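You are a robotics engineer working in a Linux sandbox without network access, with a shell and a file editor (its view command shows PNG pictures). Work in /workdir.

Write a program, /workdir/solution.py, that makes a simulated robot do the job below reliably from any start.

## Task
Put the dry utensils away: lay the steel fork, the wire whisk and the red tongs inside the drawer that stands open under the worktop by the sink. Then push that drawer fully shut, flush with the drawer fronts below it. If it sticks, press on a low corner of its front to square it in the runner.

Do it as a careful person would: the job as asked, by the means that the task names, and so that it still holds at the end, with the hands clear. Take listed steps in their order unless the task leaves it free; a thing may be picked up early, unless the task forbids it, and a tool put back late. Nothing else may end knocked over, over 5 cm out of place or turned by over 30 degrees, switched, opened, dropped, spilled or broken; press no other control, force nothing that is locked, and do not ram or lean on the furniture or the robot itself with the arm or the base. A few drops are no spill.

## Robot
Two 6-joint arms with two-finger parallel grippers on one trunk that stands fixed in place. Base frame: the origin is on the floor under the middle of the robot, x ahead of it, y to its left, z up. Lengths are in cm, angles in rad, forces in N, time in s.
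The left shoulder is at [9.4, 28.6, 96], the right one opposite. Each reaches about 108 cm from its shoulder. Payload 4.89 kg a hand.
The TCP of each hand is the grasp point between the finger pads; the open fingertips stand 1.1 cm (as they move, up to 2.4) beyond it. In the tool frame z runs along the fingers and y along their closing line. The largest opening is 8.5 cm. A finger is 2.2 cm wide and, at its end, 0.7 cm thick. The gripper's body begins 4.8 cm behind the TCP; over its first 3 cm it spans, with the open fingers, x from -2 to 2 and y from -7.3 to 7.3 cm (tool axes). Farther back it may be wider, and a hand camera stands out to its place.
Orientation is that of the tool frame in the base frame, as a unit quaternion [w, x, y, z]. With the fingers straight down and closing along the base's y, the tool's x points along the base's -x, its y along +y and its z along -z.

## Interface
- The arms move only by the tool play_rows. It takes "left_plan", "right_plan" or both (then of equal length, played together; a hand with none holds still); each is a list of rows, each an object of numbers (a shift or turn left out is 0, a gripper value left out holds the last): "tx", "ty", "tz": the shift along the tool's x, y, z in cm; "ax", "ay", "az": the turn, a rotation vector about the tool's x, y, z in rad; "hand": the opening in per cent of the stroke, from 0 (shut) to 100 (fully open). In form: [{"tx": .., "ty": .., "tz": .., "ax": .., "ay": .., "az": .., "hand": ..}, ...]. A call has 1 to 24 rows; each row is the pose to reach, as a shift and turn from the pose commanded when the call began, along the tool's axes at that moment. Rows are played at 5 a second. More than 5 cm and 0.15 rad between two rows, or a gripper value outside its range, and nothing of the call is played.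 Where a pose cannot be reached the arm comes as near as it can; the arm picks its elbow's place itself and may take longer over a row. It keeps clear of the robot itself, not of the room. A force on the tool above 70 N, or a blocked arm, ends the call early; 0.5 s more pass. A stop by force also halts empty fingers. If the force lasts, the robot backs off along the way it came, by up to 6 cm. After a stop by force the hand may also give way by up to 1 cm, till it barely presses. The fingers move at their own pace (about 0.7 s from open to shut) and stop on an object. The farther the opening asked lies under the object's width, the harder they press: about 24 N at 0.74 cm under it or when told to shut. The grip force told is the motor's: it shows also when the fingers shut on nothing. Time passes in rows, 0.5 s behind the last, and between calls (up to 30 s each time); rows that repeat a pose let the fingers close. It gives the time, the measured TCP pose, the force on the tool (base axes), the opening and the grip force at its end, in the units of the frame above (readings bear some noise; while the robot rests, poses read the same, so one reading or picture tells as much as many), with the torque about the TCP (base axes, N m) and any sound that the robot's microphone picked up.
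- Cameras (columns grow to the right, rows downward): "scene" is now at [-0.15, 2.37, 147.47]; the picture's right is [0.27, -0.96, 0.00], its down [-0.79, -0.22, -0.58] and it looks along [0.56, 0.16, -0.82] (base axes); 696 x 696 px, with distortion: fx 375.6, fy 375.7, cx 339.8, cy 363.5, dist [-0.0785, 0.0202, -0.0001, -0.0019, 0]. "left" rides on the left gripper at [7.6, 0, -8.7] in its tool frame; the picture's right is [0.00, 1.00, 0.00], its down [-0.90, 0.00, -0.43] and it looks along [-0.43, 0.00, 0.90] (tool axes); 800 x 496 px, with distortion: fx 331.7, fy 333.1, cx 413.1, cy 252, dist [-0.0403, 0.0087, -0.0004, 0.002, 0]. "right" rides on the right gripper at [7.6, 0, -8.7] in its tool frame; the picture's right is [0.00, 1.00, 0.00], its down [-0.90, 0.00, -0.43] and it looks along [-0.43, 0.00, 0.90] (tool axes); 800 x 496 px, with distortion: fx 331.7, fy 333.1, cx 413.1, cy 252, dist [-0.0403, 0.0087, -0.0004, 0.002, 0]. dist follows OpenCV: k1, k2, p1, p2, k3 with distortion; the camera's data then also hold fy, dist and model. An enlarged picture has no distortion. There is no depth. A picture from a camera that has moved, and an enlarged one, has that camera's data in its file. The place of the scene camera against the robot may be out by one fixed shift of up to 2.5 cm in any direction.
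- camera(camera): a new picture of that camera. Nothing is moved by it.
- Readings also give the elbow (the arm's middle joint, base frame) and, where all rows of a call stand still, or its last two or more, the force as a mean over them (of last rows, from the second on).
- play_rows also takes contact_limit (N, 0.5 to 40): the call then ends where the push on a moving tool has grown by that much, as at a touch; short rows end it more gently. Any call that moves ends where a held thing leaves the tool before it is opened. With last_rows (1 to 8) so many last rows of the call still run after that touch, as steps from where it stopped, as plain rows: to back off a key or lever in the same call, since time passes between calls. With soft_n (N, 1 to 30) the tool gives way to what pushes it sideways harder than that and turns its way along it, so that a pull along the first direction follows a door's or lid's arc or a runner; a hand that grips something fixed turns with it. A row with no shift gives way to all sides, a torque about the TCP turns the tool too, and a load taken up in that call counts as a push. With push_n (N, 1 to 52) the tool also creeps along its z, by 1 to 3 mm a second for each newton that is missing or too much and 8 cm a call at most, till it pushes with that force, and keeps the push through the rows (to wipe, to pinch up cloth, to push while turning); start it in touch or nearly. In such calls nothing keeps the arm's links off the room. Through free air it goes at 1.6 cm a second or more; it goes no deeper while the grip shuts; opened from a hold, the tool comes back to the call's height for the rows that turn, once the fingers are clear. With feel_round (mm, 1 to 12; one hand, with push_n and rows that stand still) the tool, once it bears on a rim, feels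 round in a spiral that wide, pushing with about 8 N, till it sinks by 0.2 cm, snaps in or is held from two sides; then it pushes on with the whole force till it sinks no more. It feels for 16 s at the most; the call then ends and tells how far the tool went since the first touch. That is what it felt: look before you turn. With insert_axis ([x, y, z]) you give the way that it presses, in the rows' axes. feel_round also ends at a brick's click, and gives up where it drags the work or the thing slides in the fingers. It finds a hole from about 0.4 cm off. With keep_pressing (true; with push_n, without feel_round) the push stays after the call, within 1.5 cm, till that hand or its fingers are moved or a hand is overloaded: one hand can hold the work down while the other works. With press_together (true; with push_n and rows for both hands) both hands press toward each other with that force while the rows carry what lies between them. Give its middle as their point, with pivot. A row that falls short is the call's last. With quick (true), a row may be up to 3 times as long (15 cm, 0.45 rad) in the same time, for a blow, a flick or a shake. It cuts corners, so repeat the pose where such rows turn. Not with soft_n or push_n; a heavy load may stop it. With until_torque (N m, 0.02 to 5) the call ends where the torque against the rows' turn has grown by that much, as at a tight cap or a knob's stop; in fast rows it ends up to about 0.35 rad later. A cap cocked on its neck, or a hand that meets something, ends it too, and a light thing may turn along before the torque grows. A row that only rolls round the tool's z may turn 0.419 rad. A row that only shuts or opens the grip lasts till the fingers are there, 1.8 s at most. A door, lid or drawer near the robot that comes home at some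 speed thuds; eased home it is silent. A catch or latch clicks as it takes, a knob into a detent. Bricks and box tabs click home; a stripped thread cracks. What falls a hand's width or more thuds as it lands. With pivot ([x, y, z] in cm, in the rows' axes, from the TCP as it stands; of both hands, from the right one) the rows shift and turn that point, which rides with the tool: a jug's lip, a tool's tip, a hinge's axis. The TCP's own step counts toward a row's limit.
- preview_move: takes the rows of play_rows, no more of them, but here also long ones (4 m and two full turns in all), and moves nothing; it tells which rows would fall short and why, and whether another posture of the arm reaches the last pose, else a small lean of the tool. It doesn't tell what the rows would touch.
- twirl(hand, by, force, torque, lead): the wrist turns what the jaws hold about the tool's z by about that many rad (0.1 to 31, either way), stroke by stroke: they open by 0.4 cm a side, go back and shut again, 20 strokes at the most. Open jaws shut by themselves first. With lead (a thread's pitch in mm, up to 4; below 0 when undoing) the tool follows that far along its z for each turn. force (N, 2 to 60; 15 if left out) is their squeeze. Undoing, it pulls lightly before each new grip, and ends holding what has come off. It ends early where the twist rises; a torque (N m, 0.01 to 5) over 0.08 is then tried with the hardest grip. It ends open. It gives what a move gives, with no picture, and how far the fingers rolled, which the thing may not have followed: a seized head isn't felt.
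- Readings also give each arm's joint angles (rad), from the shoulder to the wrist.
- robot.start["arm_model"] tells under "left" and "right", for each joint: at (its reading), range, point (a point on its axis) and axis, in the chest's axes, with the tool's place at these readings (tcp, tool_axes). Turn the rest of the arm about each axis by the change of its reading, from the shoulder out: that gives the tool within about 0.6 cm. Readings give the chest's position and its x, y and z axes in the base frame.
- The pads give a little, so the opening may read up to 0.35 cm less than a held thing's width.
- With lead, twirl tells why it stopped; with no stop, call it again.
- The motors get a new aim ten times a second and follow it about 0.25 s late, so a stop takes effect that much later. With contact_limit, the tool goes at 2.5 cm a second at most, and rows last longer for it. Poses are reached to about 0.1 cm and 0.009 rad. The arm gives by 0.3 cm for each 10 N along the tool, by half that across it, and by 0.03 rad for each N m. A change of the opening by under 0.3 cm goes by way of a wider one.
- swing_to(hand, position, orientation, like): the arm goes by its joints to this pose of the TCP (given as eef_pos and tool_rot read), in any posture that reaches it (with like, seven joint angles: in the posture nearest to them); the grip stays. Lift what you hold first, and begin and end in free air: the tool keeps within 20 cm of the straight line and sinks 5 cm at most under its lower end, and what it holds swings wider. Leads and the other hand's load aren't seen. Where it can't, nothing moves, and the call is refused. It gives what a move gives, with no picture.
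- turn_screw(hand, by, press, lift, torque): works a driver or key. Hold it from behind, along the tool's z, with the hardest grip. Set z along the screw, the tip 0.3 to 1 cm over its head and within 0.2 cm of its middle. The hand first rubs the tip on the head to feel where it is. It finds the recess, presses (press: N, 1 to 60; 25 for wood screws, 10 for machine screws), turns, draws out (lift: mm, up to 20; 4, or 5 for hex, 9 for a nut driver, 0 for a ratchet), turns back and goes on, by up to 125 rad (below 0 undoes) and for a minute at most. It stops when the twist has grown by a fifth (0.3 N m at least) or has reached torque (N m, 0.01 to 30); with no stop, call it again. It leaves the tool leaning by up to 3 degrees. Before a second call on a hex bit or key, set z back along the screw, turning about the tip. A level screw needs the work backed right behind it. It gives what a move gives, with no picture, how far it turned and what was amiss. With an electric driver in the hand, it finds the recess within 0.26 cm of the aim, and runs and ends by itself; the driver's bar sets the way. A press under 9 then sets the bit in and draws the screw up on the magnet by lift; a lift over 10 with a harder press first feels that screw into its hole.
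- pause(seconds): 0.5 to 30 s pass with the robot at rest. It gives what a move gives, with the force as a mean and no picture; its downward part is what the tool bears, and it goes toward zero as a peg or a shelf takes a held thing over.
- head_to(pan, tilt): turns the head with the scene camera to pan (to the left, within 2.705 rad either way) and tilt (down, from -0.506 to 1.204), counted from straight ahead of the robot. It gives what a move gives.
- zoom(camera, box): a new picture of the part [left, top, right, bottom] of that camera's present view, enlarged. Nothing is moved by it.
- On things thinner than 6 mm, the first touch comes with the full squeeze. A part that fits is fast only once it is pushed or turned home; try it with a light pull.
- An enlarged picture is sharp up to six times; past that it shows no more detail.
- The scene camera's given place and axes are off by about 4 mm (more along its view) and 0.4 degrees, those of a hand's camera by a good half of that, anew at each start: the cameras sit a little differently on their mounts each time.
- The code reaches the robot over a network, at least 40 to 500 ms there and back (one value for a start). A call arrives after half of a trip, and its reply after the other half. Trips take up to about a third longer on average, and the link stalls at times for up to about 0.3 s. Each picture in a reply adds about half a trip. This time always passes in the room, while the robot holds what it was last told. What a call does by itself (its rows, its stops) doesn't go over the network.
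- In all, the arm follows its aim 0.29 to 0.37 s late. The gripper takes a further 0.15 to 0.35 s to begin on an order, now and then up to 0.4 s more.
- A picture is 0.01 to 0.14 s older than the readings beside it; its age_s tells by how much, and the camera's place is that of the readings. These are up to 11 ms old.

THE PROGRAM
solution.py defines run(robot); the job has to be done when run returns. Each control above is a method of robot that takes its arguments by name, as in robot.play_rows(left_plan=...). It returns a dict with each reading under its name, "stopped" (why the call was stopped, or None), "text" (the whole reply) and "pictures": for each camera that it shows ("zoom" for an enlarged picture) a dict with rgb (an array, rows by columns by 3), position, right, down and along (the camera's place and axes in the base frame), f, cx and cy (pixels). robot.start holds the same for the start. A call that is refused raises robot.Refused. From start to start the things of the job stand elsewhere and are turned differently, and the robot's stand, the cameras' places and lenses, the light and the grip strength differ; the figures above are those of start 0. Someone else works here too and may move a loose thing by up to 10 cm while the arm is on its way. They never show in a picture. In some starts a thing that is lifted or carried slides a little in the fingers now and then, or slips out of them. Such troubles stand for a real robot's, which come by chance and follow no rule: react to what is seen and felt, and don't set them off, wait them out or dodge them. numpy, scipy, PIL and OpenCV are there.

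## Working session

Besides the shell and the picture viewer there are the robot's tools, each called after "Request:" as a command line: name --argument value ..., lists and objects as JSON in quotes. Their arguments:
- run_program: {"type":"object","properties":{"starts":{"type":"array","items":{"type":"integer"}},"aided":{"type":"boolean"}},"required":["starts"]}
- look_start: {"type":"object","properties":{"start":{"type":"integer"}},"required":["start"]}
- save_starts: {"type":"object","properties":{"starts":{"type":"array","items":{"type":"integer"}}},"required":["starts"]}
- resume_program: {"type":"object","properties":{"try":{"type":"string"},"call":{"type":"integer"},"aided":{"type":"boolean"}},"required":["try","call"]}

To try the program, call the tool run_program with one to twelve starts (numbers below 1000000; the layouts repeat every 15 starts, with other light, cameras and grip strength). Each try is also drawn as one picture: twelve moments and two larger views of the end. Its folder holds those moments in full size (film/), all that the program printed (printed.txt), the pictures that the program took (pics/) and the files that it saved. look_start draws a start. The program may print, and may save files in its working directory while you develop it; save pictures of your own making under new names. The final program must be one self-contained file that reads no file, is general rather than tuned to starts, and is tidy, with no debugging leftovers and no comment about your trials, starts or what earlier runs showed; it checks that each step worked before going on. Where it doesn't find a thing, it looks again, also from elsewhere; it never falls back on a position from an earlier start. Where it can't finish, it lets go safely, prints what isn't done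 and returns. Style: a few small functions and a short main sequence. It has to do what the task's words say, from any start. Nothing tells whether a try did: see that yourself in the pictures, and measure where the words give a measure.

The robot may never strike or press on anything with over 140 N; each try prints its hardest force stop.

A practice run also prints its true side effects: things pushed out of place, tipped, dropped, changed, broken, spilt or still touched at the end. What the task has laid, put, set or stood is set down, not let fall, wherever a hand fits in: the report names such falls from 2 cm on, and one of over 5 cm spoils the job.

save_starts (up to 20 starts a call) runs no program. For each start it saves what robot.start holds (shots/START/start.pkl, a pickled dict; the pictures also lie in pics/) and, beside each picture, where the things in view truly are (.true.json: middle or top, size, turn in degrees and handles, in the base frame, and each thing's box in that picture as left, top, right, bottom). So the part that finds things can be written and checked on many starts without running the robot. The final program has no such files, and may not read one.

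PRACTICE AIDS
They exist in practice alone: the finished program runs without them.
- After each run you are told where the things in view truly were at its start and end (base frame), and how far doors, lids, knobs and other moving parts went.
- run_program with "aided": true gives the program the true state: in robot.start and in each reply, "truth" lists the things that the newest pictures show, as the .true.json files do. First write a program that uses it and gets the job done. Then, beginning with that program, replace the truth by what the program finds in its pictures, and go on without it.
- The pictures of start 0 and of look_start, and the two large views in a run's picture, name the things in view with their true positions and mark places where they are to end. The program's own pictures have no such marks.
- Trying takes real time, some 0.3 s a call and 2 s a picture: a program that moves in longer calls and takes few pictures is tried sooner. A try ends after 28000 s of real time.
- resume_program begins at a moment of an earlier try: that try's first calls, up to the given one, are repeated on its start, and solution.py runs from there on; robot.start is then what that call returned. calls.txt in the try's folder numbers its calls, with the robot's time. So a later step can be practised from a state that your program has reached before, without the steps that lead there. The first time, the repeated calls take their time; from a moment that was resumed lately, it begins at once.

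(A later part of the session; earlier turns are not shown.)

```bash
    """A camera's picture, placed in the kitchen frame; outlines are of what hides parts of it."""

    def __init__(self, data, base, outlines=()):
        self.data, self.rgb = data, data['rgb']
        self.eye = from_frame(base, data['position'])
        self.axes = turn(base[3]) @ np.column_stack([data[name] for name in ('right', 'down', 'along')])
        self.clear = np.ones(self.rgb.shape[:2], np.float32)
        for outline in outlines:
            cv2.fillConvexPoly(self.clear, cv2.convexHull(self.pixels(outline).astype(np.int32)), 0)

    def pixels(self, points):
        data, seen = self.data, (points - self.eye) @ self.axes
        x, y = np.moveaxis(np.clip(seen[..., :2] / np.maximum(seen[..., 2:], 0.1), -2, 2), -1, 0)
        k1, k2, p1, p2, k3 = data.get('dist', np.zeros(5))
        r2 = x * x + y * y
        radial = 1 + r2 * (k1 + r2 * (k2 + r2 * k3))
        x, y = x * radial + 2 * p1 * x * y + p2 * (r2 + 2 * x * x), y * radial + 2 * p2 * x * y + p1 * (r2 + 2 * y * y)
        return np.float32(np.stack([data['cx'] + data['f'] * x, data['cy'] + data.get('fy', data['f']) * y], -1))


class Layer:
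    """What a picture shows just above a level surface; with steel, only slender, colourless things."""

    def __init__(self, picture, z, steel=False, in_sight=None):
        self.picture, self.z, self.in_sight = picture, z, in_sight
        self.pixels_per_cm = picture.data['f'] / (1.15 * (picture.eye[2] - z))
        self.faint, self.clear = 0.028 if steel else 0.012, picture.clear
        tint = np.log(np.float32(picture.rgb) + 8)
        tint -= tint.mean(-1, keepdims=True)
        tint -= np.median(tint[::8, ::8], (0, 1))
        grey = cv2.cvtColor(picture.rgb, cv2.COLOR_RGB2GRAY)
        shade = np.log(np.float32(grey) + 30)
        if steel:
            shade -= np.log(np.float32(cv2.medianBlur(grey, 2 * min(int(2.7 * self.pixels_per_cm), 100) + 1)) + 30)
            self.clear = self.clear * ~maximum_filter(cv2.GaussianBlur(np.ptp(tint, axis=-1), (0, 0), 1.5) > 0.65, 7)
        down, across = np.gradient(cv2.GaussianBlur(shade, (0, 0), 0.7))
        red = np.clip((tint[..., 0] - tint[..., 1:].max(-1) - 0.5) / 0.4, 0, 1)
        self.features = np.dstack([across**2, across * down, down**2, red])

    def maps(self, features, points):
        """Over a level grid of points: edge direction (as a doubled angle), texture, red, and what is in view."""
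        pixels = self.picture.pixels(points)
        uu, uv, vv, red = cv2.split(cv2.remap(features, pixels, None, cv2.INTER_LINEAR))
        clear = cv2.remap(self.clear, pixels, None, cv2.INTER_NEAREST)
        if self.in_sight:
            clear *= self.in_sight(points)
        by_y, by_x = np.gradient(pixels, axis=(0, 1))
        u, v = np.moveaxis(by_x + 1j * by_y, -1, 0)
        total = uu * abs(u)**2 + 2 * uv * (u * v.conj()).real + vv * abs(v)**2
        texture = (uu + vv) / (uu + vv + self.faint**2)
        edge = -(uu * u * u + 2 * uv * u * v + vv * v * v) / (total + 1e-9) * texture
        return np.float32([edge.real, edge.imag, texture, red, np.ones_like(red)]) * clear

    def scores(self, pattern, xs, ys, headings):
        """How well the pattern fits, from 0 to about 1, for each heading, y and x of its origin."""
        cell, every = xs[1] - xs[0], np.vstack(pattern)
        reach = int(np.linalg.norm(every[:, :2], axis=1).max() / cell) + 2
        x, y = np.meshgrid(*(v[0] + cell * np.arange(-reach, len(v) + reach) for v in (xs, ys)))
        heights, storey = np.unique(np.round(every[:, 2] / 0.4) * 0.4, return_inverse=True)
        features = cv2.GaussianBlur(self.features, (0, 0), max(0.4 * cell * self.pixels_per_cm, 0.7))
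        maps = np.array([self.maps(features, np.dstack([x, y, np.full_like(x, self.z + h)])) for h in heights])
        windows = sliding_window_view(maps, (len(ys), len(xs)), axis=(2, 3))
        in_part = np.repeat(np.eye(len(pattern)), [len(part) for part in pattern], 1)
        share = in_part * np.maximum(every[:, 4:], 0).sum(1)
        result = []
        for heading in headings:
            column, row, _ = np.round(every[:, :3] @ turn(heading).T / cell).astype(int).T + reach
            weights = np.hstack([every[:, 4:5] * level(2 * (every[:, 3] + heading))[:, :2], every[:, 5:]])
            fit = np.tensordot(np.float32(in_part[..., None] * weights), windows[storey, :4, row, column], 2)
            in_view = np.tensordot(np.float32(share / share.sum(1)[:, None]), windows[storey, 4, row, column], 1)
            result.append(np.exp(np.log(np.clip(fit / np.maximum(in_view, 0.7), 0, 1) + 0.05).mean(0)))
        return np.array(result)

    def match(self, pattern, area, headings=(-np.pi, np.pi), cell=0.5):
        """The score and place of the pattern's best fit within the area."""
        step = 1.5 * cell / np.linalg.norm(np.vstack(pattern)[:, :2], axis=1).max()
        xs, ys, angles = np.arange(*area[:2], cell), np.arange(*area[2:4], cell), np.arange(*headings, 1.5 * step)
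        coarse = self.scores(pattern, xs, ys, angles)
        peaks, near, fits = np.argwhere(coarse == maximum_filter(coarse, 5)), np.linspace(-2, 2, 13), []
        for k, row, column in peaks[np.argsort(-coarse[tuple(peaks.T)])[:5]]:
            x, y, angle = xs[column] + cell * near, ys[row] + cell * near, angles[k] + 0.75 * step * near[::2]
            fine = self.scores(pattern, x, y, angle)
            weight = np.maximum(fine - 0.96 * fine.max(), 0)
            angle, y, x = (np.average(v, weights=weight) for v in np.meshgrid(angle, y, x, indexing='ij'))
            fits.append((fine.max(), np.array([x, y, self.z, wrap(angle)])))
        return max(fits, key=lambda fit: fit[0])


# ---------------------------------------------------------------- the robot in the kitchen

class World:
    """The robot's newest readings and what has been seen of the kitchen, in the kitchen frame."""

    def __init__(self, robot):
        self.robot, self.readings = robot, dict(robot.start)
        self.base = np.zeros(4)     # the place of the robot's base frame
        self.face = None            # the y of the drawer's face
        self.rack = None
        self.places = {}
        self.arms = [Arm(self, 'left'), Arm(self, 'right')]

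    def call(self, control, **arguments):
        try:
            reply = getattr(self.robot, control)(**arguments)
        except self.robot.Refused as refusal:
            raise Trouble(f'{control} was refused: {refusal}') from refusal
        self.readings.update(reply)
        return reply

    def furniture(self, with_drawer):
        """Boxes to keep out of: worktop, cupboard, side wall, the back of the worktop, the tap, the drawer."""
        face = self.face
        fixed = [[-300, 300, 0, 99, WORKTOP_UNDERSIDE, WORKTOP], [-300, 300, OVERHANG, 99, 0, WORKTOP],
                 [WORKTOP_END, 300, -300, 300, 0, 300], [-300, 300, 46, 300, 0, 300], [-300, -62, 32, 99, 0, 131]]
        drawer = [[-FRONT_HALF, FRONT_HALF, face, face + FRONT_THICK, FRONT_LOW, FRONT_TOP],
                  [-BAR_HALF, BAR_HALF, face - BAR_STAND - 0.6, face, BAR_HEIGHT - 0.6, BAR_HEIGHT + 0.6],
                  [-OUTER, OUTER, face, face + 3, FLOOR, RIM], [-OUTER, OUTER, face, 9, FRONT_LOW, FLOOR],
                  [-OUTER, -INNER, face, 9, FLOOR, RIM], [INNER, OUTER, face, 9, FLOOR, RIM]]
        return fixed + drawer if with_drawer else fixed

    def in_sight(self, points, eye, but):
        """Which points on the worktop or in the drawer nothing known hides from the eye."""
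        def at_height(z):
            return points + (eye - points) * (z - points[..., 2:]) / (eye[2] - points[..., 2:])
        if points[..., 2].min() > RIM:
            shown = (at_height(WORKTOP)[..., 1] > 0.3) & (points[..., 0] < WORKTOP_END)
            for z in np.linspace(0, RACK_HEIGHT + 0.5, 4) if self.rack is not None else ():
                shown &= (abs(into_frame(self.rack, at_height(WORKTOP + z))) > [RACK_X + 0.5, RACK_Y + 0.5, 99]).any(-1)
        else:
            shown = ((at_height(WORKTOP)[..., 1] < 0) & (at_height(FRONT_TOP)[..., 1] > self.face + FRONT_THICK)
                     & (abs(at_height(RIM)[..., 0]) < INNER) & (abs(at_height(FLOOR)[..., 0]) < INNER - 1)
                     & (at_height(FLOOR)[..., 1] > self.face + 4))
        for thing, place in self.places.items():
            if thing is not but and but is not TONGS:
                x, half, _ = np.transpose(thing.profile)
                local = into_frame(place, at_height(place[2] + 1.5))
                shown &= abs(local[..., 1]) > np.interp(local[..., 0], x, half + 0.7, left=-1, right=-1)
        return shown


class Arm:
    def __init__(self, world, side):
        self.world, self.side, self.inward = world, side, 1 if side == 'right' else -1
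        self.mount = np.add(world.readings['chest position'], world.readings['arm_model'][side]['point'][0])
        self.camera, pose = Picture(world.readings['pictures'][side], world.base), self.pose()
        self.camera.eye = (self.camera.eye - pose[:3]) @ tool_axes(pose)     # from here on in the tool frame
        self.camera.axes = tool_axes(pose).T @ self.camera.axes

    @property
    def other(self):
        return next(arm for arm in self.world.arms if arm is not self)

    @property
    def opening(self):
        return self.world.readings[f'{self.side}_grip_width']

    def pose(self):
        readings, base = self.world.readings, self.world.base
        w, x, y, z = readings[f'{self.side}_tool_rot']
        axes = turn(base[3]) @ Rotation.from_quat([x, y, z, w]).as_matrix()
        return self.unwound(pose_from(from_frame(base, readings[f'{self.side}_eef_pos']), axes))

    def joints(self, pose):
        """Where the arm's joints stand for poses of the hand, and whether it can take these poses."""
        axes, mount = tool_axes(pose), from_frame(self.world.base, self.mount)
        wrist = pose[..., :3] - HAND_LENGTH * axes[..., 2]
        x, y, _ = np.moveaxis(wrist - mount, -1, 0)
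        bearing = np.arctan2(y, x) - self.inward * np.arcsin(np.minimum(WRIST_SIDE / np.hypot(x, y), 1))
        left = level(bearing + np.pi / 2)
        link = np.cross(axes[..., 2], left)
        forearm_end = wrist - WRIST_LINK * unit(link) - self.inward * WRIST_SIDE * left
        out, up = ((forearm_end - mount) * level(bearing)).sum(-1), forearm_end[..., 2] - mount[2]
        span = np.hypot(out, up)
        bend = np.arccos(np.minimum((span**2 + UPPER_ARM**2 - FOREARM**2) / (2 * span * UPPER_ARM), 1))
        rise = (np.arctan2(up, out) + bend)[..., None]
        elbow = mount + UPPER_ARM * (level(bearing) * np.cos(rise) + UP * np.sin(rise))
        twist = np.arctan2(-(link * axes[..., 1]).sum(-1), -(link * axes[..., 0]).sum(-1))
        able = ((span < UPPER_ARM + FOREARM - 0.8) & (span > 20) & (out > 3) & (np.abs(twist) < 2.92)
                & (np.linalg.norm(link, axis=-1) > 0.4))
        yaw = self.world.base[3] + wrap(bearing - self.world.base[3]) + twist
        return dict(mount=mount, elbow=elbow, forearm_end=forearm_end, wrist=wrist, link=unit(link),
                    inward=self.inward * left, yaw=yaw, span=span, able=able)

    def unwound(self, pose):
        """The same pose, with its yaw counted within the wrist's range."""
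        yaw = self.joints(pose)['yaw']
        return np.concatenate([pose[..., :5], (yaw + wrap(pose[..., 5] - yaw))[..., None]], -1)

    def balls(self, poses, in_hand):
        """Balls that cover the links, and the given balls of the tool frame, at each of the poses."""
        j = self.joints(poses)
        corner = j['forearm_end'] + WRIST_SIDE * j['inward']
        links = [(j['elbow'] + 14 * j['inward'], j['mount'] + 14 * j['inward'], 5, 7.0),
                 (j['elbow'], j['forearm_end'], 7, 5.5), (j['forearm_end'] - 2 * j['inward'], corner, 4, 5.0),
                 (corner - 2 * j['link'], j['wrist'], 3, 5.0)]
        hand = poses[:, None, :3] + in_hand[:, :3] @ tool_axes(poses).transpose(0, 2, 1)
        return np.hstack([with_radii(np.linspace(a, b, count, axis=1), radius) for a, b, count, radius in links]
                         + [with_radii(hand, in_hand[:, 3])])

    def room(self, poses, in_hand, but=None, with_drawer=True, with_other=False):
        """The clearance of arm and hand at each of the poses; far below 0 where it cannot go."""
        world, able, room = self.world, self.joints(poses)['able'], np.full(len(poses), -99.0)
        if able.any():
            balls = self.balls(poses[able], in_hand)
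            gaps = [gap_to_boxes(balls, world.furniture(with_drawer)), gap_to_boxes(balls, ROBOT_BODY, world.base) - 1]
            gaps += [gap_to_balls(balls, thing.balls(place)) + 0.5
                     for thing, place in world.places.items() if thing is not but]
            if world.rack is not None:
                gaps.append(gap_to_boxes(balls, [[-RACK_X, RACK_X, -RACK_Y, RACK_Y, 0, RACK_HEIGHT]], world.rack))
            if with_other:
                other = self.other.balls(self.other.pose()[None], hand_balls(FULL_OPENING))[0]
                gaps.append(gap_to_balls(balls, other) - 3)
            room[able] = np.min(gaps, 0)
        return room

    def route_room(self, route, in_hand, **options):
        route = self.unwound(np.array(route))
        poses = np.vstack([route[:1]] + [steps(a, b, 2.0, 0.12) for a, b in zip(route, route[1:])])
        return self.room(poses, in_hand, **options)

    def go(self, goal, shift=4.0, **options):
        """Moves in a straight line, by that shift a row; gives the reason if it was stopped."""
        goal = self.unwound(goal)
        for _ in range(8):
            now = self.pose()
            poses, axes = steps(now, goal, shift, 0.03 * shift), tool_axes(now)
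            moves = np.hstack([(poses[:, :3] - now[:3]) @ axes,
                               Rotation.from_matrix(axes.T @ tool_axes(poses)).as_rotvec()])
            rows = [dict(zip(('tx', 'ty', 'tz', 'ax', 'ay', 'az'), move.tolist())) for move in moves[:24]]
            stopped = self.world.call('play_rows', **{f'{self.side}_plan': rows}, **options)['stopped']
            if stopped or len(poses) <= 24:
                return stopped
        return 'it does not get there'

    def follow(self, *route, **options):
        for goal in route:
            stopped = self.go(goal, **options)
            if stopped or np.linalg.norm(self.pose()[:3] - goal[:3]) > 1.0:
                raise Trouble(f'the {self.side} hand was held up: {stopped or "it fell short"}')

    def grip(self, opening):
        if abs(opening - self.opening) > 0.2:
            self.world.call('play_rows', **{f'{self.side}_plan': [{'hand': float(100 * opening / FULL_OPENING)}]})

    def route_to(self, goal):
        """Poses that lead the empty hand to the goal: straight, or raised and by a detour."""
        now, goal, routes = self.pose(), self.unwound(goal), [[goal]]
        for height in (108, 118, 130):
            a, b = raised_to(now, height), raised_to(goal, height)
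            detours = [np.array([x, y, height, 0, 0, (a[5] + b[5]) / 2]) for x in (-5, -25, -50) for y in (-5, -20)]
            routes += [[a, goal], [b, goal], [a, b, goal]] + [[a, detour, b, goal] for detour in detours]
        for margin, route in itertools.product((2.5, 1.0), routes):
            room = self.route_room([now] + route, hand_balls(self.opening), with_other=True)
            if room[-1] > 0 and room.min() > max(min(margin, room[0] - 0.5, room[-1] - 0.5), -50):
                return route
        raise Trouble(f'there is no clear way for the {self.side} hand')

    def travel(self, goal):
        """Takes the other hand up and out of the way, then this one to the goal."""
        other, ahead = self.other, self.world.base[3]
        mount = from_frame(self.world.base, other.mount)
        rests = np.array([[*(mount + reach * level(bearing))[:2], 128, 0, 0, bearing] for reach in (34, 40)
                          for bearing in ahead - other.inward * np.radians(np.arange(25, -36, -10))])
        rest = rests[np.argmax(np.minimum(other.room(rests, hand_balls(FULL_OPENING)), 4))]
        if np.linalg.norm(other.pose()[:3] - rest[:3]) > 6:
            other.follow(*other.route_to(rest))
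        self.follow(*self.route_to(goal))

    def picture(self, of=None):
        """A picture by the hand's camera, enlarged to show these points if any are given."""
        pose = self.pose()
        if of is None:
            data = self.world.call('camera', camera=self.side)['pictures'][self.side]
        else:
            pixels = self.camera.pixels((of - pose[:3]) @ tool_axes(pose))
            box = np.clip([pixels.min(0) - 15, pixels.max(0) + 15], 0, self.camera.clear.shape[::-1])
            data = self.world.call('zoom', camera=self.side, box=box.astype(int).ravel().tolist())['pictures']['zoom']
        return Picture(data, self.world.base, pose[:3] + hand_outlines(self.opening) @ tool_axes(pose).T)


# ---------------------------------------------------------------- looking

def plan_view(arm, corners, viewpoint):
    """The cost and pose for a picture that shows all the corners, clear of the fingers."""
    middle, camera = corners.mean(0), arm.camera
    away = np.arctan2(*(middle - from_frame(arm.world.base, arm.mount))[1::-1])
    lean, swing, yaw, distance = np.array(list(itertools.product(
        np.radians(np.arange(-10, 61, 10)), (0, -0.7, 0.7), np.radians([90, 65, 115, 40, 0]), np.arange(34, 75, 5)))).T
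    poses = np.column_stack([np.tile(middle, (len(lean), 1)),
                             -lean[:, None] * level(away + swing + np.pi / 2)[:, :2], yaw])
    axes = tool_axes(poses)
    sight = axes @ camera.axes @ unit(np.array([0, -0.27, 1]))
    poses[:, :3] -= distance[:, None] * sight + axes @ camera.eye
    across, down = np.moveaxis(camera.pixels((corners - poses[:, None, :3]) @ axes) / camera.clear.shape[::-1], -1, 0)
    usable = ((abs(across - 0.5) < 0.46) & (down > 0.04) & (down < 0.58)).all(1) & (poses[:, 2] > WORKTOP + 18)
    usable[usable] = arm.room(poses[usable], hand_balls(FULL_OPENING)) > 3
    aside = np.linalg.norm(distance[:, None] * sight[:, :2] + viewpoint, axis=1)
    cost = np.where(usable, distance + aside + 0.1 * np.linalg.norm(poses[:, :3] - arm.pose()[:3], axis=1), np.inf)
    return cost.min(), arm, poses[cost.argmin()]


def look_over(world, area, viewpoint):
    """A picture of the area from above, by the hand that is best placed for it."""
    corners = np.array([[x, y, area[4]] for x in area[:2] for y in area[2:4]], float)
    cost, arm, pose = min((plan_view(arm, corners, viewpoint) for arm in world.arms), key=lambda view: view[0])
    if np.isinf(cost):
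        raise Trouble('no hand can look at that place')
    arm.travel(pose)
    arm.grip(FULL_OPENING)
    return arm.picture(of=corners)


def fit_drawer(world, picture, area, headings, cell):
    """Sets the kitchen frame by the drawer and the worktop's edge, if the picture shows both."""
    score, place = Layer(picture, RIM).match(drawer_pattern(), area, headings, cell)
    base = np.array([*into_frame(place, world.base[:3])[:2], 0, world.base[3] - place[3]])
    turned = Picture(picture.data, base)
    ys = np.arange(12, 46, 0.2)
    edge = Layer(turned, RIM).scores(worktop_edge_pattern(), np.array([0, 0.2]), ys, [0])[0, :, 0]
    if min(score, edge.max()) > GOOD_FIT:
        world.face = -ys[edge.argmax()]
        world.base = base + [0, world.face, 0, 0]
    return min(score, edge.max()) > GOOD_FIT


def find_drawer(world):
    """Finds the drawer roughly with the head's camera, then exactly with a hand's."""
    for arm in world.arms:
        arm.go(raised_to(arm.pose(), 120))
    pan, tilt = world.readings['head pan, tilt']
    for aside, lower in ((0, 0), (-0.4, -0.15), (0.4, -0.15), (-0.8, 0), (0.8, 0)):
        if aside:
            world.call('head_to', pan=pan + aside, tilt=tilt + lower)
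        picture = Picture(world.call('camera', camera='scene')['pictures']['scene'], world.base)
        if fit_drawer(world, picture, (15, 110, -90, 90), (-2.8, -0.35), 1.2):
            break
    else:
        raise Trouble('the open drawer was not found')
    for viewpoint in VIEWPOINTS:
        face = world.face
        picture = look_over(world, (-FRONT_HALF - 1, FRONT_HALF + 1, face - 4, 5, FRONT_TOP), viewpoint)
        if fit_drawer(world, picture, (-4, 4, face - 4, face + 4), (-0.05, 0.06), 0.4):
            return
    raise Trouble("the drawer was not found again by a hand's camera")


def find_rack(world):
    """Finds the dish rack, which hands must keep clear of and which hides things."""
    top = WORKTOP + RACK_HEIGHT - 0.3
    for viewpoint in VIEWPOINTS:
        picture = look_over(world, (-18, WORKTOP_END, 16, 56, top), viewpoint)
        score, place = Layer(picture, top).match(rack_pattern(), (-15, 20, 25, 48), (-0.4, 0.4), 0.8)
        if score > GOOD_FIT:
            world.rack = np.array([*place[:2], WORKTOP, place[3]])
            return


def spot(world, picture, thing, area=None):
    """Notes the utensil's place if the picture shows it in the area, or else near its last place."""
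    if area is None:
        x, y, z, _ = world.places[thing]
        area = (x - 12, x + 12, y - 12, y + 12, z)
    layer = Layer(picture, area[4], thing is not TONGS, lambda points: world.in_sight(points, picture.eye, thing))
    score, place = layer.match(PATTERNS[thing], area)
    if score > GOOD_FIT:
        world.places[thing] = place
    return score > GOOD_FIT


def survey(world, wanted, drawer_first=False):
    """Looks over the worktop and the drawer, from one viewpoint after another, till these utensils are seen."""
    for thing in wanted:
        world.places.pop(thing, None)
    drawer = (-INNER, INNER, world.face + 3, 3, FLOOR)
    worktop = [(-18, 30, -2, 26, WORKTOP), (-54, -4, -2, 38, WORKTOP), (-38, 14, -2, 30, WORKTOP)]
    for viewpoint, area in itertools.product(VIEWPOINTS, [drawer] + worktop if drawer_first else worktop + [drawer]):
        picture = look_over(world, area, viewpoint)
        for thing in reversed(UTENSILS):
            if thing in wanted and thing not in world.places:
                spot(world, picture, thing, area)
            elif thing in world.places and area is drawer and world.places[thing][2] == FLOOR:
                spot(world, picture, thing)
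        if all(thing in world.places for thing in wanted):
            return


# ---------------------------------------------------------------- planning a utensil's way

@dataclass
class Grasp:
    arm: Arm
    thing: Utensil
    flip: float     # 0 or pi: the hand's yaw against the utensil's heading
    pitch: float    # the hand's lean along the utensil
    roll: float     # and across it

    def pose(self, places, upright=False):
        """The hand's pose on the utensil at these places, the shut fingertips just off the surface."""
        thing, heading = self.thing, places[..., 3]
        lean = (0 if upright else self.roll) * level(heading) + self.pitch * level(heading + np.pi / 2)
        pose = np.concatenate([places[..., :3] + thing.grip_at * level(heading), lean[..., :2],
                               (heading + self.flip)[..., None]], -1)
        axes, height = tool_axes(pose), thing.line([thing.grip_at])[0, 2]
        lift = 0.25 - (axes[..., 2, :] @ fingertips(thing.grip_width).T).min(-1)
        return backed_off(pose + RAISE * height, ((lift - height) / -axes[..., 2, 2])[..., None])

    def load(self):
        """Balls in the tool frame for the hand with the utensil in it."""
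        pose, balls = self.pose(np.zeros(4), upright=True), self.thing.balls(np.zeros(4))
        held = with_radii((balls[:, :3] - pose[:3]) @ tool_axes(pose), balls[:, 3])
        return np.vstack([hand_balls(self.thing.grip_width), held])


def plan_laying(grasp):
    """The cost of the best place in the drawer for laying the utensil down with this grasp, and that place."""
    arm, thing, world = grasp.arm, grasp.thing, grasp.arm.world
    places = np.array([[x, y, FLOOR, heading] for x in range(-16, 17, 2) for y in np.arange(-6, world.face + 7, -1.0)
                       for heading in np.radians(np.arange(0, 360, 45))])
    poses, room, open_hand = grasp.pose(places, upright=True), np.full(len(places), 3.0), hand_balls(thing.opening - 1.2)
    for other, place in world.places.items():
        if other is not thing:
            room = np.minimum(room, gap_to_balls(thing.balls(places), other.balls(place)) + 0.5)
    for height, in_hand in [(5, grasp.load()), (11, grasp.load()), (0, open_hand[2:]), (5, open_hand), (19, open_hand)]:
        left = room > 0.3
        if left.any():
            room[left] = np.minimum(room[left], arm.room(poses[left] + RAISE * height, in_hand, but=thing))
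    cost = 0.15 * np.linalg.norm((places[:, :2] - thing.spot) * [1, 2], axis=1) + 3 / np.maximum(room, 0.1)
    cost[room <= 0.3] = np.inf
    return cost.min(), places[cost.argmin()]


def plan_carry(grasp, start, goal):
    """The clearance and poses of a low way that stays over the worktop and the drawer."""
    arm, load, best = grasp.arm, grasp.load(), (-np.inf, None)
    start, goal = arm.unwound(start), arm.unwound(goal)
    crossings = [(x, y) for y in (5, 0, -6) for x in (np.clip(start[0], -14, 14), goal[0])]
    for height, crossing, turned in itertools.product((5, 8, 12, 17), crossings, (0.5, 0, 1)):
        up, over = start + RAISE * height, raised_to(goal, start[2] + height)
        edge = np.array([*crossing, *(up + turned * (over - up))[2:]])
        route = [up, edge, over, goal + RAISE * 4] if start[2] > RIM else [up, over, goal + RAISE * 4]
        room = arm.route_room(route, load, but=grasp.thing).min()
        if room > best[0]:
            best = (room, route)
        if room > 1.2:
            break
    return best


def plan_grasp(world, thing, last=None):
    """The best way to take the utensil that lets it be carried and laid too, and its place in the drawer."""
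    place, options = world.places[thing], []
    for choice in itertools.product(world.arms, [thing], (0, np.pi), np.radians([0, 12, -12, 25, -25, 40, -40]),
                                    np.radians([0, 8, -8, 16, -16, 25, -25, 35, -35])):
        grasp = Grasp(*choice)
        pose = grasp.pose(place)
        poses = np.array([backed_off(pose, by) for by in (0.3, 4, 9, 13)] + [pose + RAISE * 6])
        room = grasp.arm.room(poses, hand_balls(thing.opening), but=thing).min()
        if room > 0.2:
            stretch = max(grasp.arm.joints(poses)['span'].max() - 78, 0)
            same = last is not None and (grasp.arm, grasp.flip) == (last.arm, last.flip)
            cost = 3 * abs(grasp.pitch) + thing.roll_cost * abs(grasp.roll) + 0.3 * stretch + 0.5 / min(room, 1.2)
            options.append((cost - same, grasp))
    best, layings = (np.inf, None, None), {}
    for cost, grasp in sorted(options, key=lambda option: option[0]):
        if cost + 1 > best[0]:
            break
        key = (grasp.arm, grasp.flip, grasp.pitch)
        if key not in layings:
            layings[key] = plan_laying(grasp)
        extra, goal = layings[key]
        if cost + extra < best[0] and plan_carry(grasp, grasp.pose(place), grasp.pose(goal, upright=True))[0] > 0.6:
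            best = (cost + extra, grasp, goal)
    if best[1] is None:
        raise Trouble(f'no hand can take the {thing.name} from where it lies to the drawer')
    return best[1:]


# ---------------------------------------------------------------- putting a utensil away

def lies_still(grasp):
    """Looks once more: does the utensil lie where the hand expects it?"""
    world, thing = grasp.arm.world, grasp.thing
    expected = world.places[thing]
    if not spot(world, grasp.arm.picture(), thing):
        raise Trouble(f'the {thing.name} is not seen where it lay')
    change = world.places[thing] - expected
    return np.linalg.norm(change[:2]) < 2 and abs(wrap(change[3])) < 0.2


def line_up(world, thing):
    """Brings a hand close over the utensil, following it if it is moved; gives the grasp and the goal."""
    grasp = None
    for _ in range(5):
        grasp, goal = plan_grasp(world, thing, grasp)
        arm = grasp.arm
        arm.travel(backed_off(grasp.pose(world.places[thing]), 13))
        arm.grip(FULL_OPENING)
        if lies_still(grasp):
            arm.grip(thing.opening)
            arm.follow(backed_off(grasp.pose(world.places[thing]), 5))
            if lies_still(grasp):
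                return grasp, goal
            arm.follow(backed_off(arm.pose(), 8))
    raise Trouble(f'the {thing.name} does not lie still')


def take(grasp):
    """Feels for the surface beside the utensil and shuts the fingers on it."""
    arm, thing = grasp.arm, grasp.thing
    place = arm.world.places[thing]
    pose = grasp.pose(place)
    arm.follow(backed_off(pose, 3.5))
    touched = arm.go(backed_off(pose, -1.6), shift=0.5, contact_limit=4)
    now = arm.pose()
    tips_height = now[2] + (fingertips(thing.opening) @ tool_axes(now)[2]).min() - place[2]
    if tips_height > 0.8:
        raise Trouble(f'a finger met something beside the {thing.name}')
    pose = pose + RAISE * (max(tips_height, -0.5) if touched else 0)
    if pose[2] < now[2] + 0.15:
        arm.follow(now + RAISE * 0.15)
        arm.grip(thing.opening - 1.5)
    arm.follow(pose)
    if not lies_still(grasp):
        raise Trouble(f'the {thing.name} has moved between the fingers')
    arm.grip(0)
    if arm.opening < EMPTY_GRIP:
        raise Trouble(f'the fingers missed the {thing.name}')


def set_down(grasp, pose):
    """Lowers the utensil till it rests; lets it go if it has come down to about this pose."""
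    arm = grasp.arm
    for limit in (5, 6):
        arm.go(pose - RAISE, shift=0.5, contact_limit=limit)
        if arm.pose()[2] < pose[2] + 0.6:
            break
    if arm.opening < EMPTY_GRIP or arm.pose()[2] > pose[2] + 2:
        raise Trouble(f'the {grasp.thing.name} did not come down in the hand')
    arm.follow(arm.pose() + RAISE * 0.1)
    arm.grip(grasp.thing.opening - 1.2)


def lay(grasp, goal):
    """Carries the utensil to its place in the drawer; if it cannot be laid there, takes it back."""
    arm, start, pose = grasp.arm, grasp.arm.pose(), grasp.pose(goal, upright=True)
    route, done = plan_carry(grasp, start, pose)[1], []
    try:
        for point in route:
            done.append(arm.pose())
            arm.follow(point, shift=2.5, **({'contact_limit': 8} if point is route[-1] else {}))
            if arm.opening < EMPTY_GRIP:
                raise Trouble(f'the {grasp.thing.name} slipped out')
        set_down(grasp, pose)
    except Trouble:
        if arm.grip(0) or arm.opening > EMPTY_GRIP:
            arm.follow(*done[:0:-1], start + RAISE * 3, shift=2.5)
            set_down(grasp, start)
        raise
    arm.world.places[grasp.thing] = goal
    arm.follow(pose + RAISE * 19)
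    arm.grip(FULL_OPENING)


def clear_hands(world):
    """Lowers whatever a hand still holds till it rests, lets it go, and lifts the hands."""
    for arm in world.arms:
        if EMPTY_GRIP < arm.opening and world.readings[f'{arm.side}_gripper_force'] > 4:
            arm.go(arm.pose() - RAISE * (arm.pose()[2] - FLOOR), shift=0.5, contact_limit=5)
            arm.grip(arm.opening + 3)
        if arm.pose()[2] < WORKTOP + 10:
            arm.grip(max(arm.opening, 3))
            arm.go(raised_to(arm.pose(), WORKTOP + 12))


def in_drawer(world, thing):
    return thing in world.places and world.places[thing][2] == FLOOR


def put_away(world, thing):
    """Lays the utensil in the drawer and sees that it lies there; after a mishap, looks for it and tries again."""
    for _ in range(6):
        if thing not in world.places:
            return
        laid = False
        try:
            grasp, goal = line_up(world, thing)
            take(grasp)
            lay(grasp, goal)
            laid = True
            if spot(world, grasp.arm.picture(), thing):
                return
        except Trouble as trouble:
            print(f'Looking again, because {trouble}.')
            clear_hands(world)
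        survey(world, [thing], drawer_first=laid)
        if laid and in_drawer(world, thing):
            return


# ---------------------------------------------------------------- shutting the drawer

def push_pose(x, y, z, lean, swing, yaw):
    """The pose in which the shut fingertips, leaning toward the cupboard, touch a front at y."""
    pose = np.array([x, y, z, *(lean * level(np.array(swing)))[:2], yaw + swing])
    tips = fingertips(0) @ tool_axes(pose).T
    pose[:3] -= [tips[:, 0].mean(), tips[:, 1].max(), tips[:, 2].mean()]
    return pose


def tips_at(arm):
    pose = arm.pose()
    return pose[1] + (fingertips(0) @ tool_axes(pose)[1]).max()


def plan_push(world, spots):
    """The arm and its poses for pushing the drawer home at one of the spots (x, z) of its front."""
    options = []
    for arm, (rank, (x, z)), first, last, swing, yaw in itertools.product(
            world.arms, enumerate(spots), (0.3, 0.55, 0.8), (0.8, 1.05), (0, -0.45, 0.45), (np.pi / 2, np.pi)):
        ys = (world.face - 3, max(world.face - 1, -10), max(world.face - 1, OVERHANG - 1.5), OVERHANG + 1)
        route = [push_pose(x, y, z, lean, swing, yaw) for y, lean in zip(ys, (first, last, last, last))]
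        route.insert(0, backed_off(route[0], 12))
        room = min(arm.route_room(route[:2], hand_balls(0)).min(),
                   arm.route_room(route[1:-1], hand_balls(0), with_drawer=False).min())
        if room > 0.3:
            options.append((0.3 * rank + abs(swing) + last + 0.1 * yaw + 2 / min(room, 2), arm, route))
    if not options:
        raise Trouble('no hand can push on that part of the drawer')
    return min(options, key=lambda option: option[0])[1:]


def touch(arm, pose):
    """Feels lightly for a front at about this pose; gives its y."""
    ahead = np.array([0, 1.0, 0, 0, 0, 0])
    arm.follow(pose - 1.5 * ahead)
    arm.go(pose + 1.5 * ahead, shift=0.2, contact_limit=3)
    y = tips_at(arm)
    arm.follow(pose - 2.5 * ahead)
    return y


def push(world, spots, force):
    """Pushes the drawer till it stops; gives how far its front then stands proud of the one below."""
    arm, route = plan_push(world, spots)
    arm.travel(route[0])
    arm.grip(0)
    arm.follow(route[1], shift=2)
    for pose, shift in zip(route[2:], (1, 1, 0.2)):
        if arm.go(pose, shift=shift, contact_limit=force):
            break
    world.face, end = min(tips_at(arm), OVERHANG), arm.pose()
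    proud = OVERHANG - world.face
    if proud < 1.2:
        below = end - RAISE * (end[2] - FRONT_LOW + 1)
        proud = -touch(arm, end) + touch(arm, below)
    arm.follow(backed_off(arm.pose(), 12))
    return proud


def shut_drawer(world):
    """Pushes beside the handle; if the drawer sticks, presses on its low corners in turn."""
    middle = [(x, z) for x in (-13, 13, -18) for z in (80, 83)]
    left, right = ([(side * x, FRONT_LOW + 2) for x in (27, 25, 22)] for side in (-1, 1))
    for spots, force in ((middle, 20), (left, 30), (right, 30), (middle, 30), (left, 40), (right, 40), (middle, 40)):
        try:
            if push(world, spots, force) < 0.25:
                return True
        except Trouble as trouble:
            print(f'Trying another push, because {trouble}.')
    return False


def run(robot):
    world, shut = World(robot), False
    try:
        find_drawer(world)
        find_rack(world)
        survey(world, UTENSILS)
        for thing in UTENSILS:
            put_away(world, thing)
        if all(in_drawer(world, thing) for thing in UTENSILS):
            shut = shut_drawer(world)
    except Trouble as trouble:
        print(f'Stopped, because {trouble}.')
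        clear_hands(world)
    for thing in UTENSILS:
        if not in_drawer(world, thing):
            print(f'Not done: the {thing.name} is not in the drawer.')
    print('The drawer is shut.' if shut else 'Not done: the drawer is not shut.')
E
wc -l main.py; awk 'length>120' main.py
cat > sim2.py <<'E'
import sys,time,util,numpy as np
from main import *
np.set_printoptions(suppress=True,linewidth=200,precision=2)
class R: pass
def true_place(t,base):
    p=from_frame(base,np.array(t['centre'],float)); h=np.radians(t['yaw'])+base[3]
    if t['name']=='tongs': p=p-1.5*level(np.array(h+np.pi/2))
    return np.array([p[0],p[1],WORKTOP if p[2]>88 else FLOOR,wrap(h)])
def true_base(T):
    d=T['top sink drawer']; yaw=np.radians(T['top sink drawer inside']['yaw'])
    o=np.array([*d['handles'][0][:2],0])+level(np.array(yaw+np.pi/2))*(d['now']-.2)
    return np.array([*(turn(-yaw)@-o),-yaw])
def world(i):
    r=R(); r.start=util.start(i); w=World(r); T=util.truth(i); w.base=true_base(T); w.face=-26.
    w.rack=np.array([8.1,36.4,91,0])
    for th in UTENSILS: w.places[th]=true_place(T[th.name],w.base)
    return w
E
cat > t5.py <<'E'
from sim2 import *
areas={'drw':(-FRONT_HALF-1,FRONT_HALF+1,-30,5,FRONT_TOP),'rack':(-18,32,16,56,103.2),'R':(-18,30,-2,26,WORKTOP),'L':(-54,-4,-2,38,WORKTOP),'M':(-38,14,-2,30,WORKTOP),'in':(-INNER,INNER,-23,3,FLOOR)}
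for i in (0,1,3,5,6,7,11,12,14):
    w=world(i); print(i,end=' ')
    for n,a in areas.items():
        c=np.array([[x,y,a[4]] for x in a[:2] for y in a[2:4]],float)
        cost,arm,p=min((plan_view(arm,c,(0,0)) for arm in w.arms),key=lambda v:v[0])
        print(n,arm.side[0],'%.0f'%cost,(p[:3]+tool_axes(p)@arm.camera.eye).round().astype(int),round(np.degrees(p[5])),end=' | ')
    print()
    for spots in ([(x, z) for x in (-13, 13, -18) for z in (80, 83)],*([(side * x, FRONT_LOW + 2) for x in (27, 25, 22)] for side in (-1, 1))):
      for face in (-26,-12,2):
        w.face=face; w.places={}
        try: arm,r=plan_push(w,spots); print('  ',arm.side[0],r[1][0].round(),r[1][3:].round(1),end='')
        except Trouble: print('   none',end='')
      print(' ;',end='')
    print()
E
export OMP_NUM_THREADS=1 OPENBLAS_NUM_THREADS=1; time python t5.py
```

```text
['stopped', 'text', 'clock', 'left_eef_pos', 'left_tool_rot', 'left_force', 'left_torque', 'left_grip_width', 'left_gripper_force', 'left_joint angles', 'left_elbow', 'right_eef_pos', 'right_tool_rot', 'right_force', 'right_torque', 'right_grip_width', 'right_gripper_force', 'right_joint angles', 'right_elbow', 'chest position', 'chest axes', 'head pan, tilt', 'pictures', 'arm_model']
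[0.274, 0.953]
945 main.py
    poses, room, open_hand = grasp.pose(places, upright=True), np.full(len(places), 3.0), hand_balls(thing.opening - 1.2)
0 drw r 61 [  0 -21 135] 90 | rack r 86 [  7  -2 125] 90 | R l 55 [  6   4 134] 90 | L l 73 [-29   7 149] 90 | M l 47 [-10  14 135] 90 | in r 48 [ -1 -10 121] 90 | 
   r -13.0 [0.6 0.  1.6]   l -13.0 [0.8 0.  1.6]   l -13.0 [0.8 0.  1.6] ;   none   l -22.0 [0.6 0.  1.6]   l -22.0 [0.6 0.  1.6] ;   l 22.0 [0.3 0.  1.6]   l 22.0 [0.6 0.  1.6]   l 22.0 [0.8 0.  1.6] ;
1 drw r 74 [ -8 -27 138] 90 | rack r 96 [ -2  -5 128] 90 | R l 66 [ -8  -1 131] 90 | L l 77 [-39   8 148] 90 | M l 67 [-20   2 138] 90 | in r 50 [ -3 -11 121] 90 | 
   r -13.0 [0.6 0.  1.6]   l -13.0 [0.8 0.  1.6]   l -13.0 [0.8 0.  1.6] ;   r -27.0 [0.3 0.  1.6]   r -27.0 [0.6 0.  1.6]   r -27.0 [0.6 0.  1.6] ;   r 24.0 [ 0.5 -0.2  1.1]   r 24.0 [ 0.5 -0.2  1.1]   r 24.0 [ 0.5 -0.2  1.1] ;
3 drw r 54 [ -2 -13 136] 90 | rack r 88 [  9  -5 118] 90 | R r 55 [  6   4 134] 90 | L r 93 [-20  -9 142] 90 | M r 68 [ -5   1 138] 90 | in r 48 [ -2 -11 121] 90 | 
   l -13.0 [0.3 0.  1.6]   l -13.0 [0.8 0.  1.6]   l -13.0 [0.8 0.  1.6] ;   l -27.0 [0.3 0.  1.6]   l -27.0 [0.6 0.  1.6]   l -27.0 [0.6 0.  1.6] ;   none   none   r 21.0 [ 0.7 -0.3  1.1] ;
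5 drw r 55 [  2 -13 136] 90 | rack l 93 [  7  -5 118] 90 | R r 56 [  6   4 134] 90 | L l 93 [-38 -10 142] 90 | M r 68 [ -4   2 138] 90 | in r 49 [  2 -11 121] 90 | 
   l -13.0 [0.3 0.  1.6]   r -13.0 [0.8 0.  1.6]   l -13.0 [0.8 0.  1.6] ;   l -27.0 [0.3 0.  1.6]   l -27.0 [0.6 0.  1.6]   l -27.0 [0.6 0.  1.6] ;   none   none   l 21.0 [ 0.5 -0.2  1.1] ;
6 drw r 54 [  3 -13 136] 90 | rack r 107 [-16  -9 123] 90 | R r 62 [  2  -2 132] 90 | L l 92 [-37 -10 142] 90 | M r 74 [  2  -3 135] 90 | in r 49 [ -3 -11 121] 90 | 
   r -13.0 [0.8 0.  1.6]   l -13.0 [0.8 0.  1.6]   l -13.0 [0.8 0.  1.6] ;   l -27.0 [0.6 0.  1.6]   l -27.0 [0.6 0.  1.6]   l -27.0 [0.6 0.  1.6] ;   none   none   none ;
7 drw r 52 [  1 -13 136] 90 | rack l 99 [-39  31 120] 0 | R r 43 [  5  12 130] 90 | L l 81 [-34  -1 147] 90 | M r 61 [-12   5 139] 90 | in r 47 [  2 -10 121] 90 | 
   none   r -13.0 [0.6 0.  1.6]   l -13.0 [0.8 0.  1.6] ;   none   r -27.0 [0.3 0.  1.6]   l -27.0 [0.6 0.  1.6] ;   none   none   none ;
11 drw l 66 [ -7 -17 140] 90 | rack l 94 [  0  -6 128] 90 | R l 55 [  6   4 134] 90 | L l 56 [-29  18 145] 90 | M l 48 [-10  13 135] 90 | in r 48 [  0 -10 121] 90 | 
   l -13.0 [0.3 0.  1.6]   l -13.0 [0.8 0.  1.6]   l -13.0 [0.8 0.  1.6] ;   none   l -27.0 [0.3 0.  1.6]   r -25.0 [0.6 0.  1.6] ;   l 22.0 [0.3 0.  1.6]   l 22.0 [0.3 0.  1.6]   l 22.0 [0.8 0.  1.6] ;
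12 drw r 53 [  3 -13 136] 90 | rack r 87 [  9  -5 118] 90 | R r 42 [  5  12 130] 90 | L l 90 [-39  -9 142] 90 | M r 61 [-12   5 139] 90 | in r 48 [  3 -11 121] 90 | 
   r -18.0 [0.3 0.  1.6]   r -13.0 [0.3 0.  1.6]   l -13.0 [0.8 0.  1.6] ;   l -27.0 [ 0.3 -0.1  1.1]   l -27.0 [0.3 0.  1.6]   l -27.0 [0.6 0.  1.6] ;   none   none   none ;
14 drw r 72 [ -8 -26 138] 90 | rack r 99 [ -6  -8 120] 90 | R r 67 [ -2 -12 121] 90 | L l 90 [-50  10 151] 90 | M l 73 [-27  -1 135] 90 | in r 55 [  0 -18 120] 90 | 
   l -13.0 [0.6 0.  1.6]   l -13.0 [0.8 0.  1.6]   l -13.0 [0.8 0.  1.6] ;   r -27.0 [0.3 0.  1.6]   r -27.0 [0.6 0.  1.6]   r -27.0 [0.6 0.  1.6] ;   r 22.0 [0.6 0.  1.6]   r 22.0 [0.6 0.  1.6]   r 22.0 [0.6 0.  1.6] ;
real	0m52.701s
user	0m51.960s
sys	0m0.306s
```

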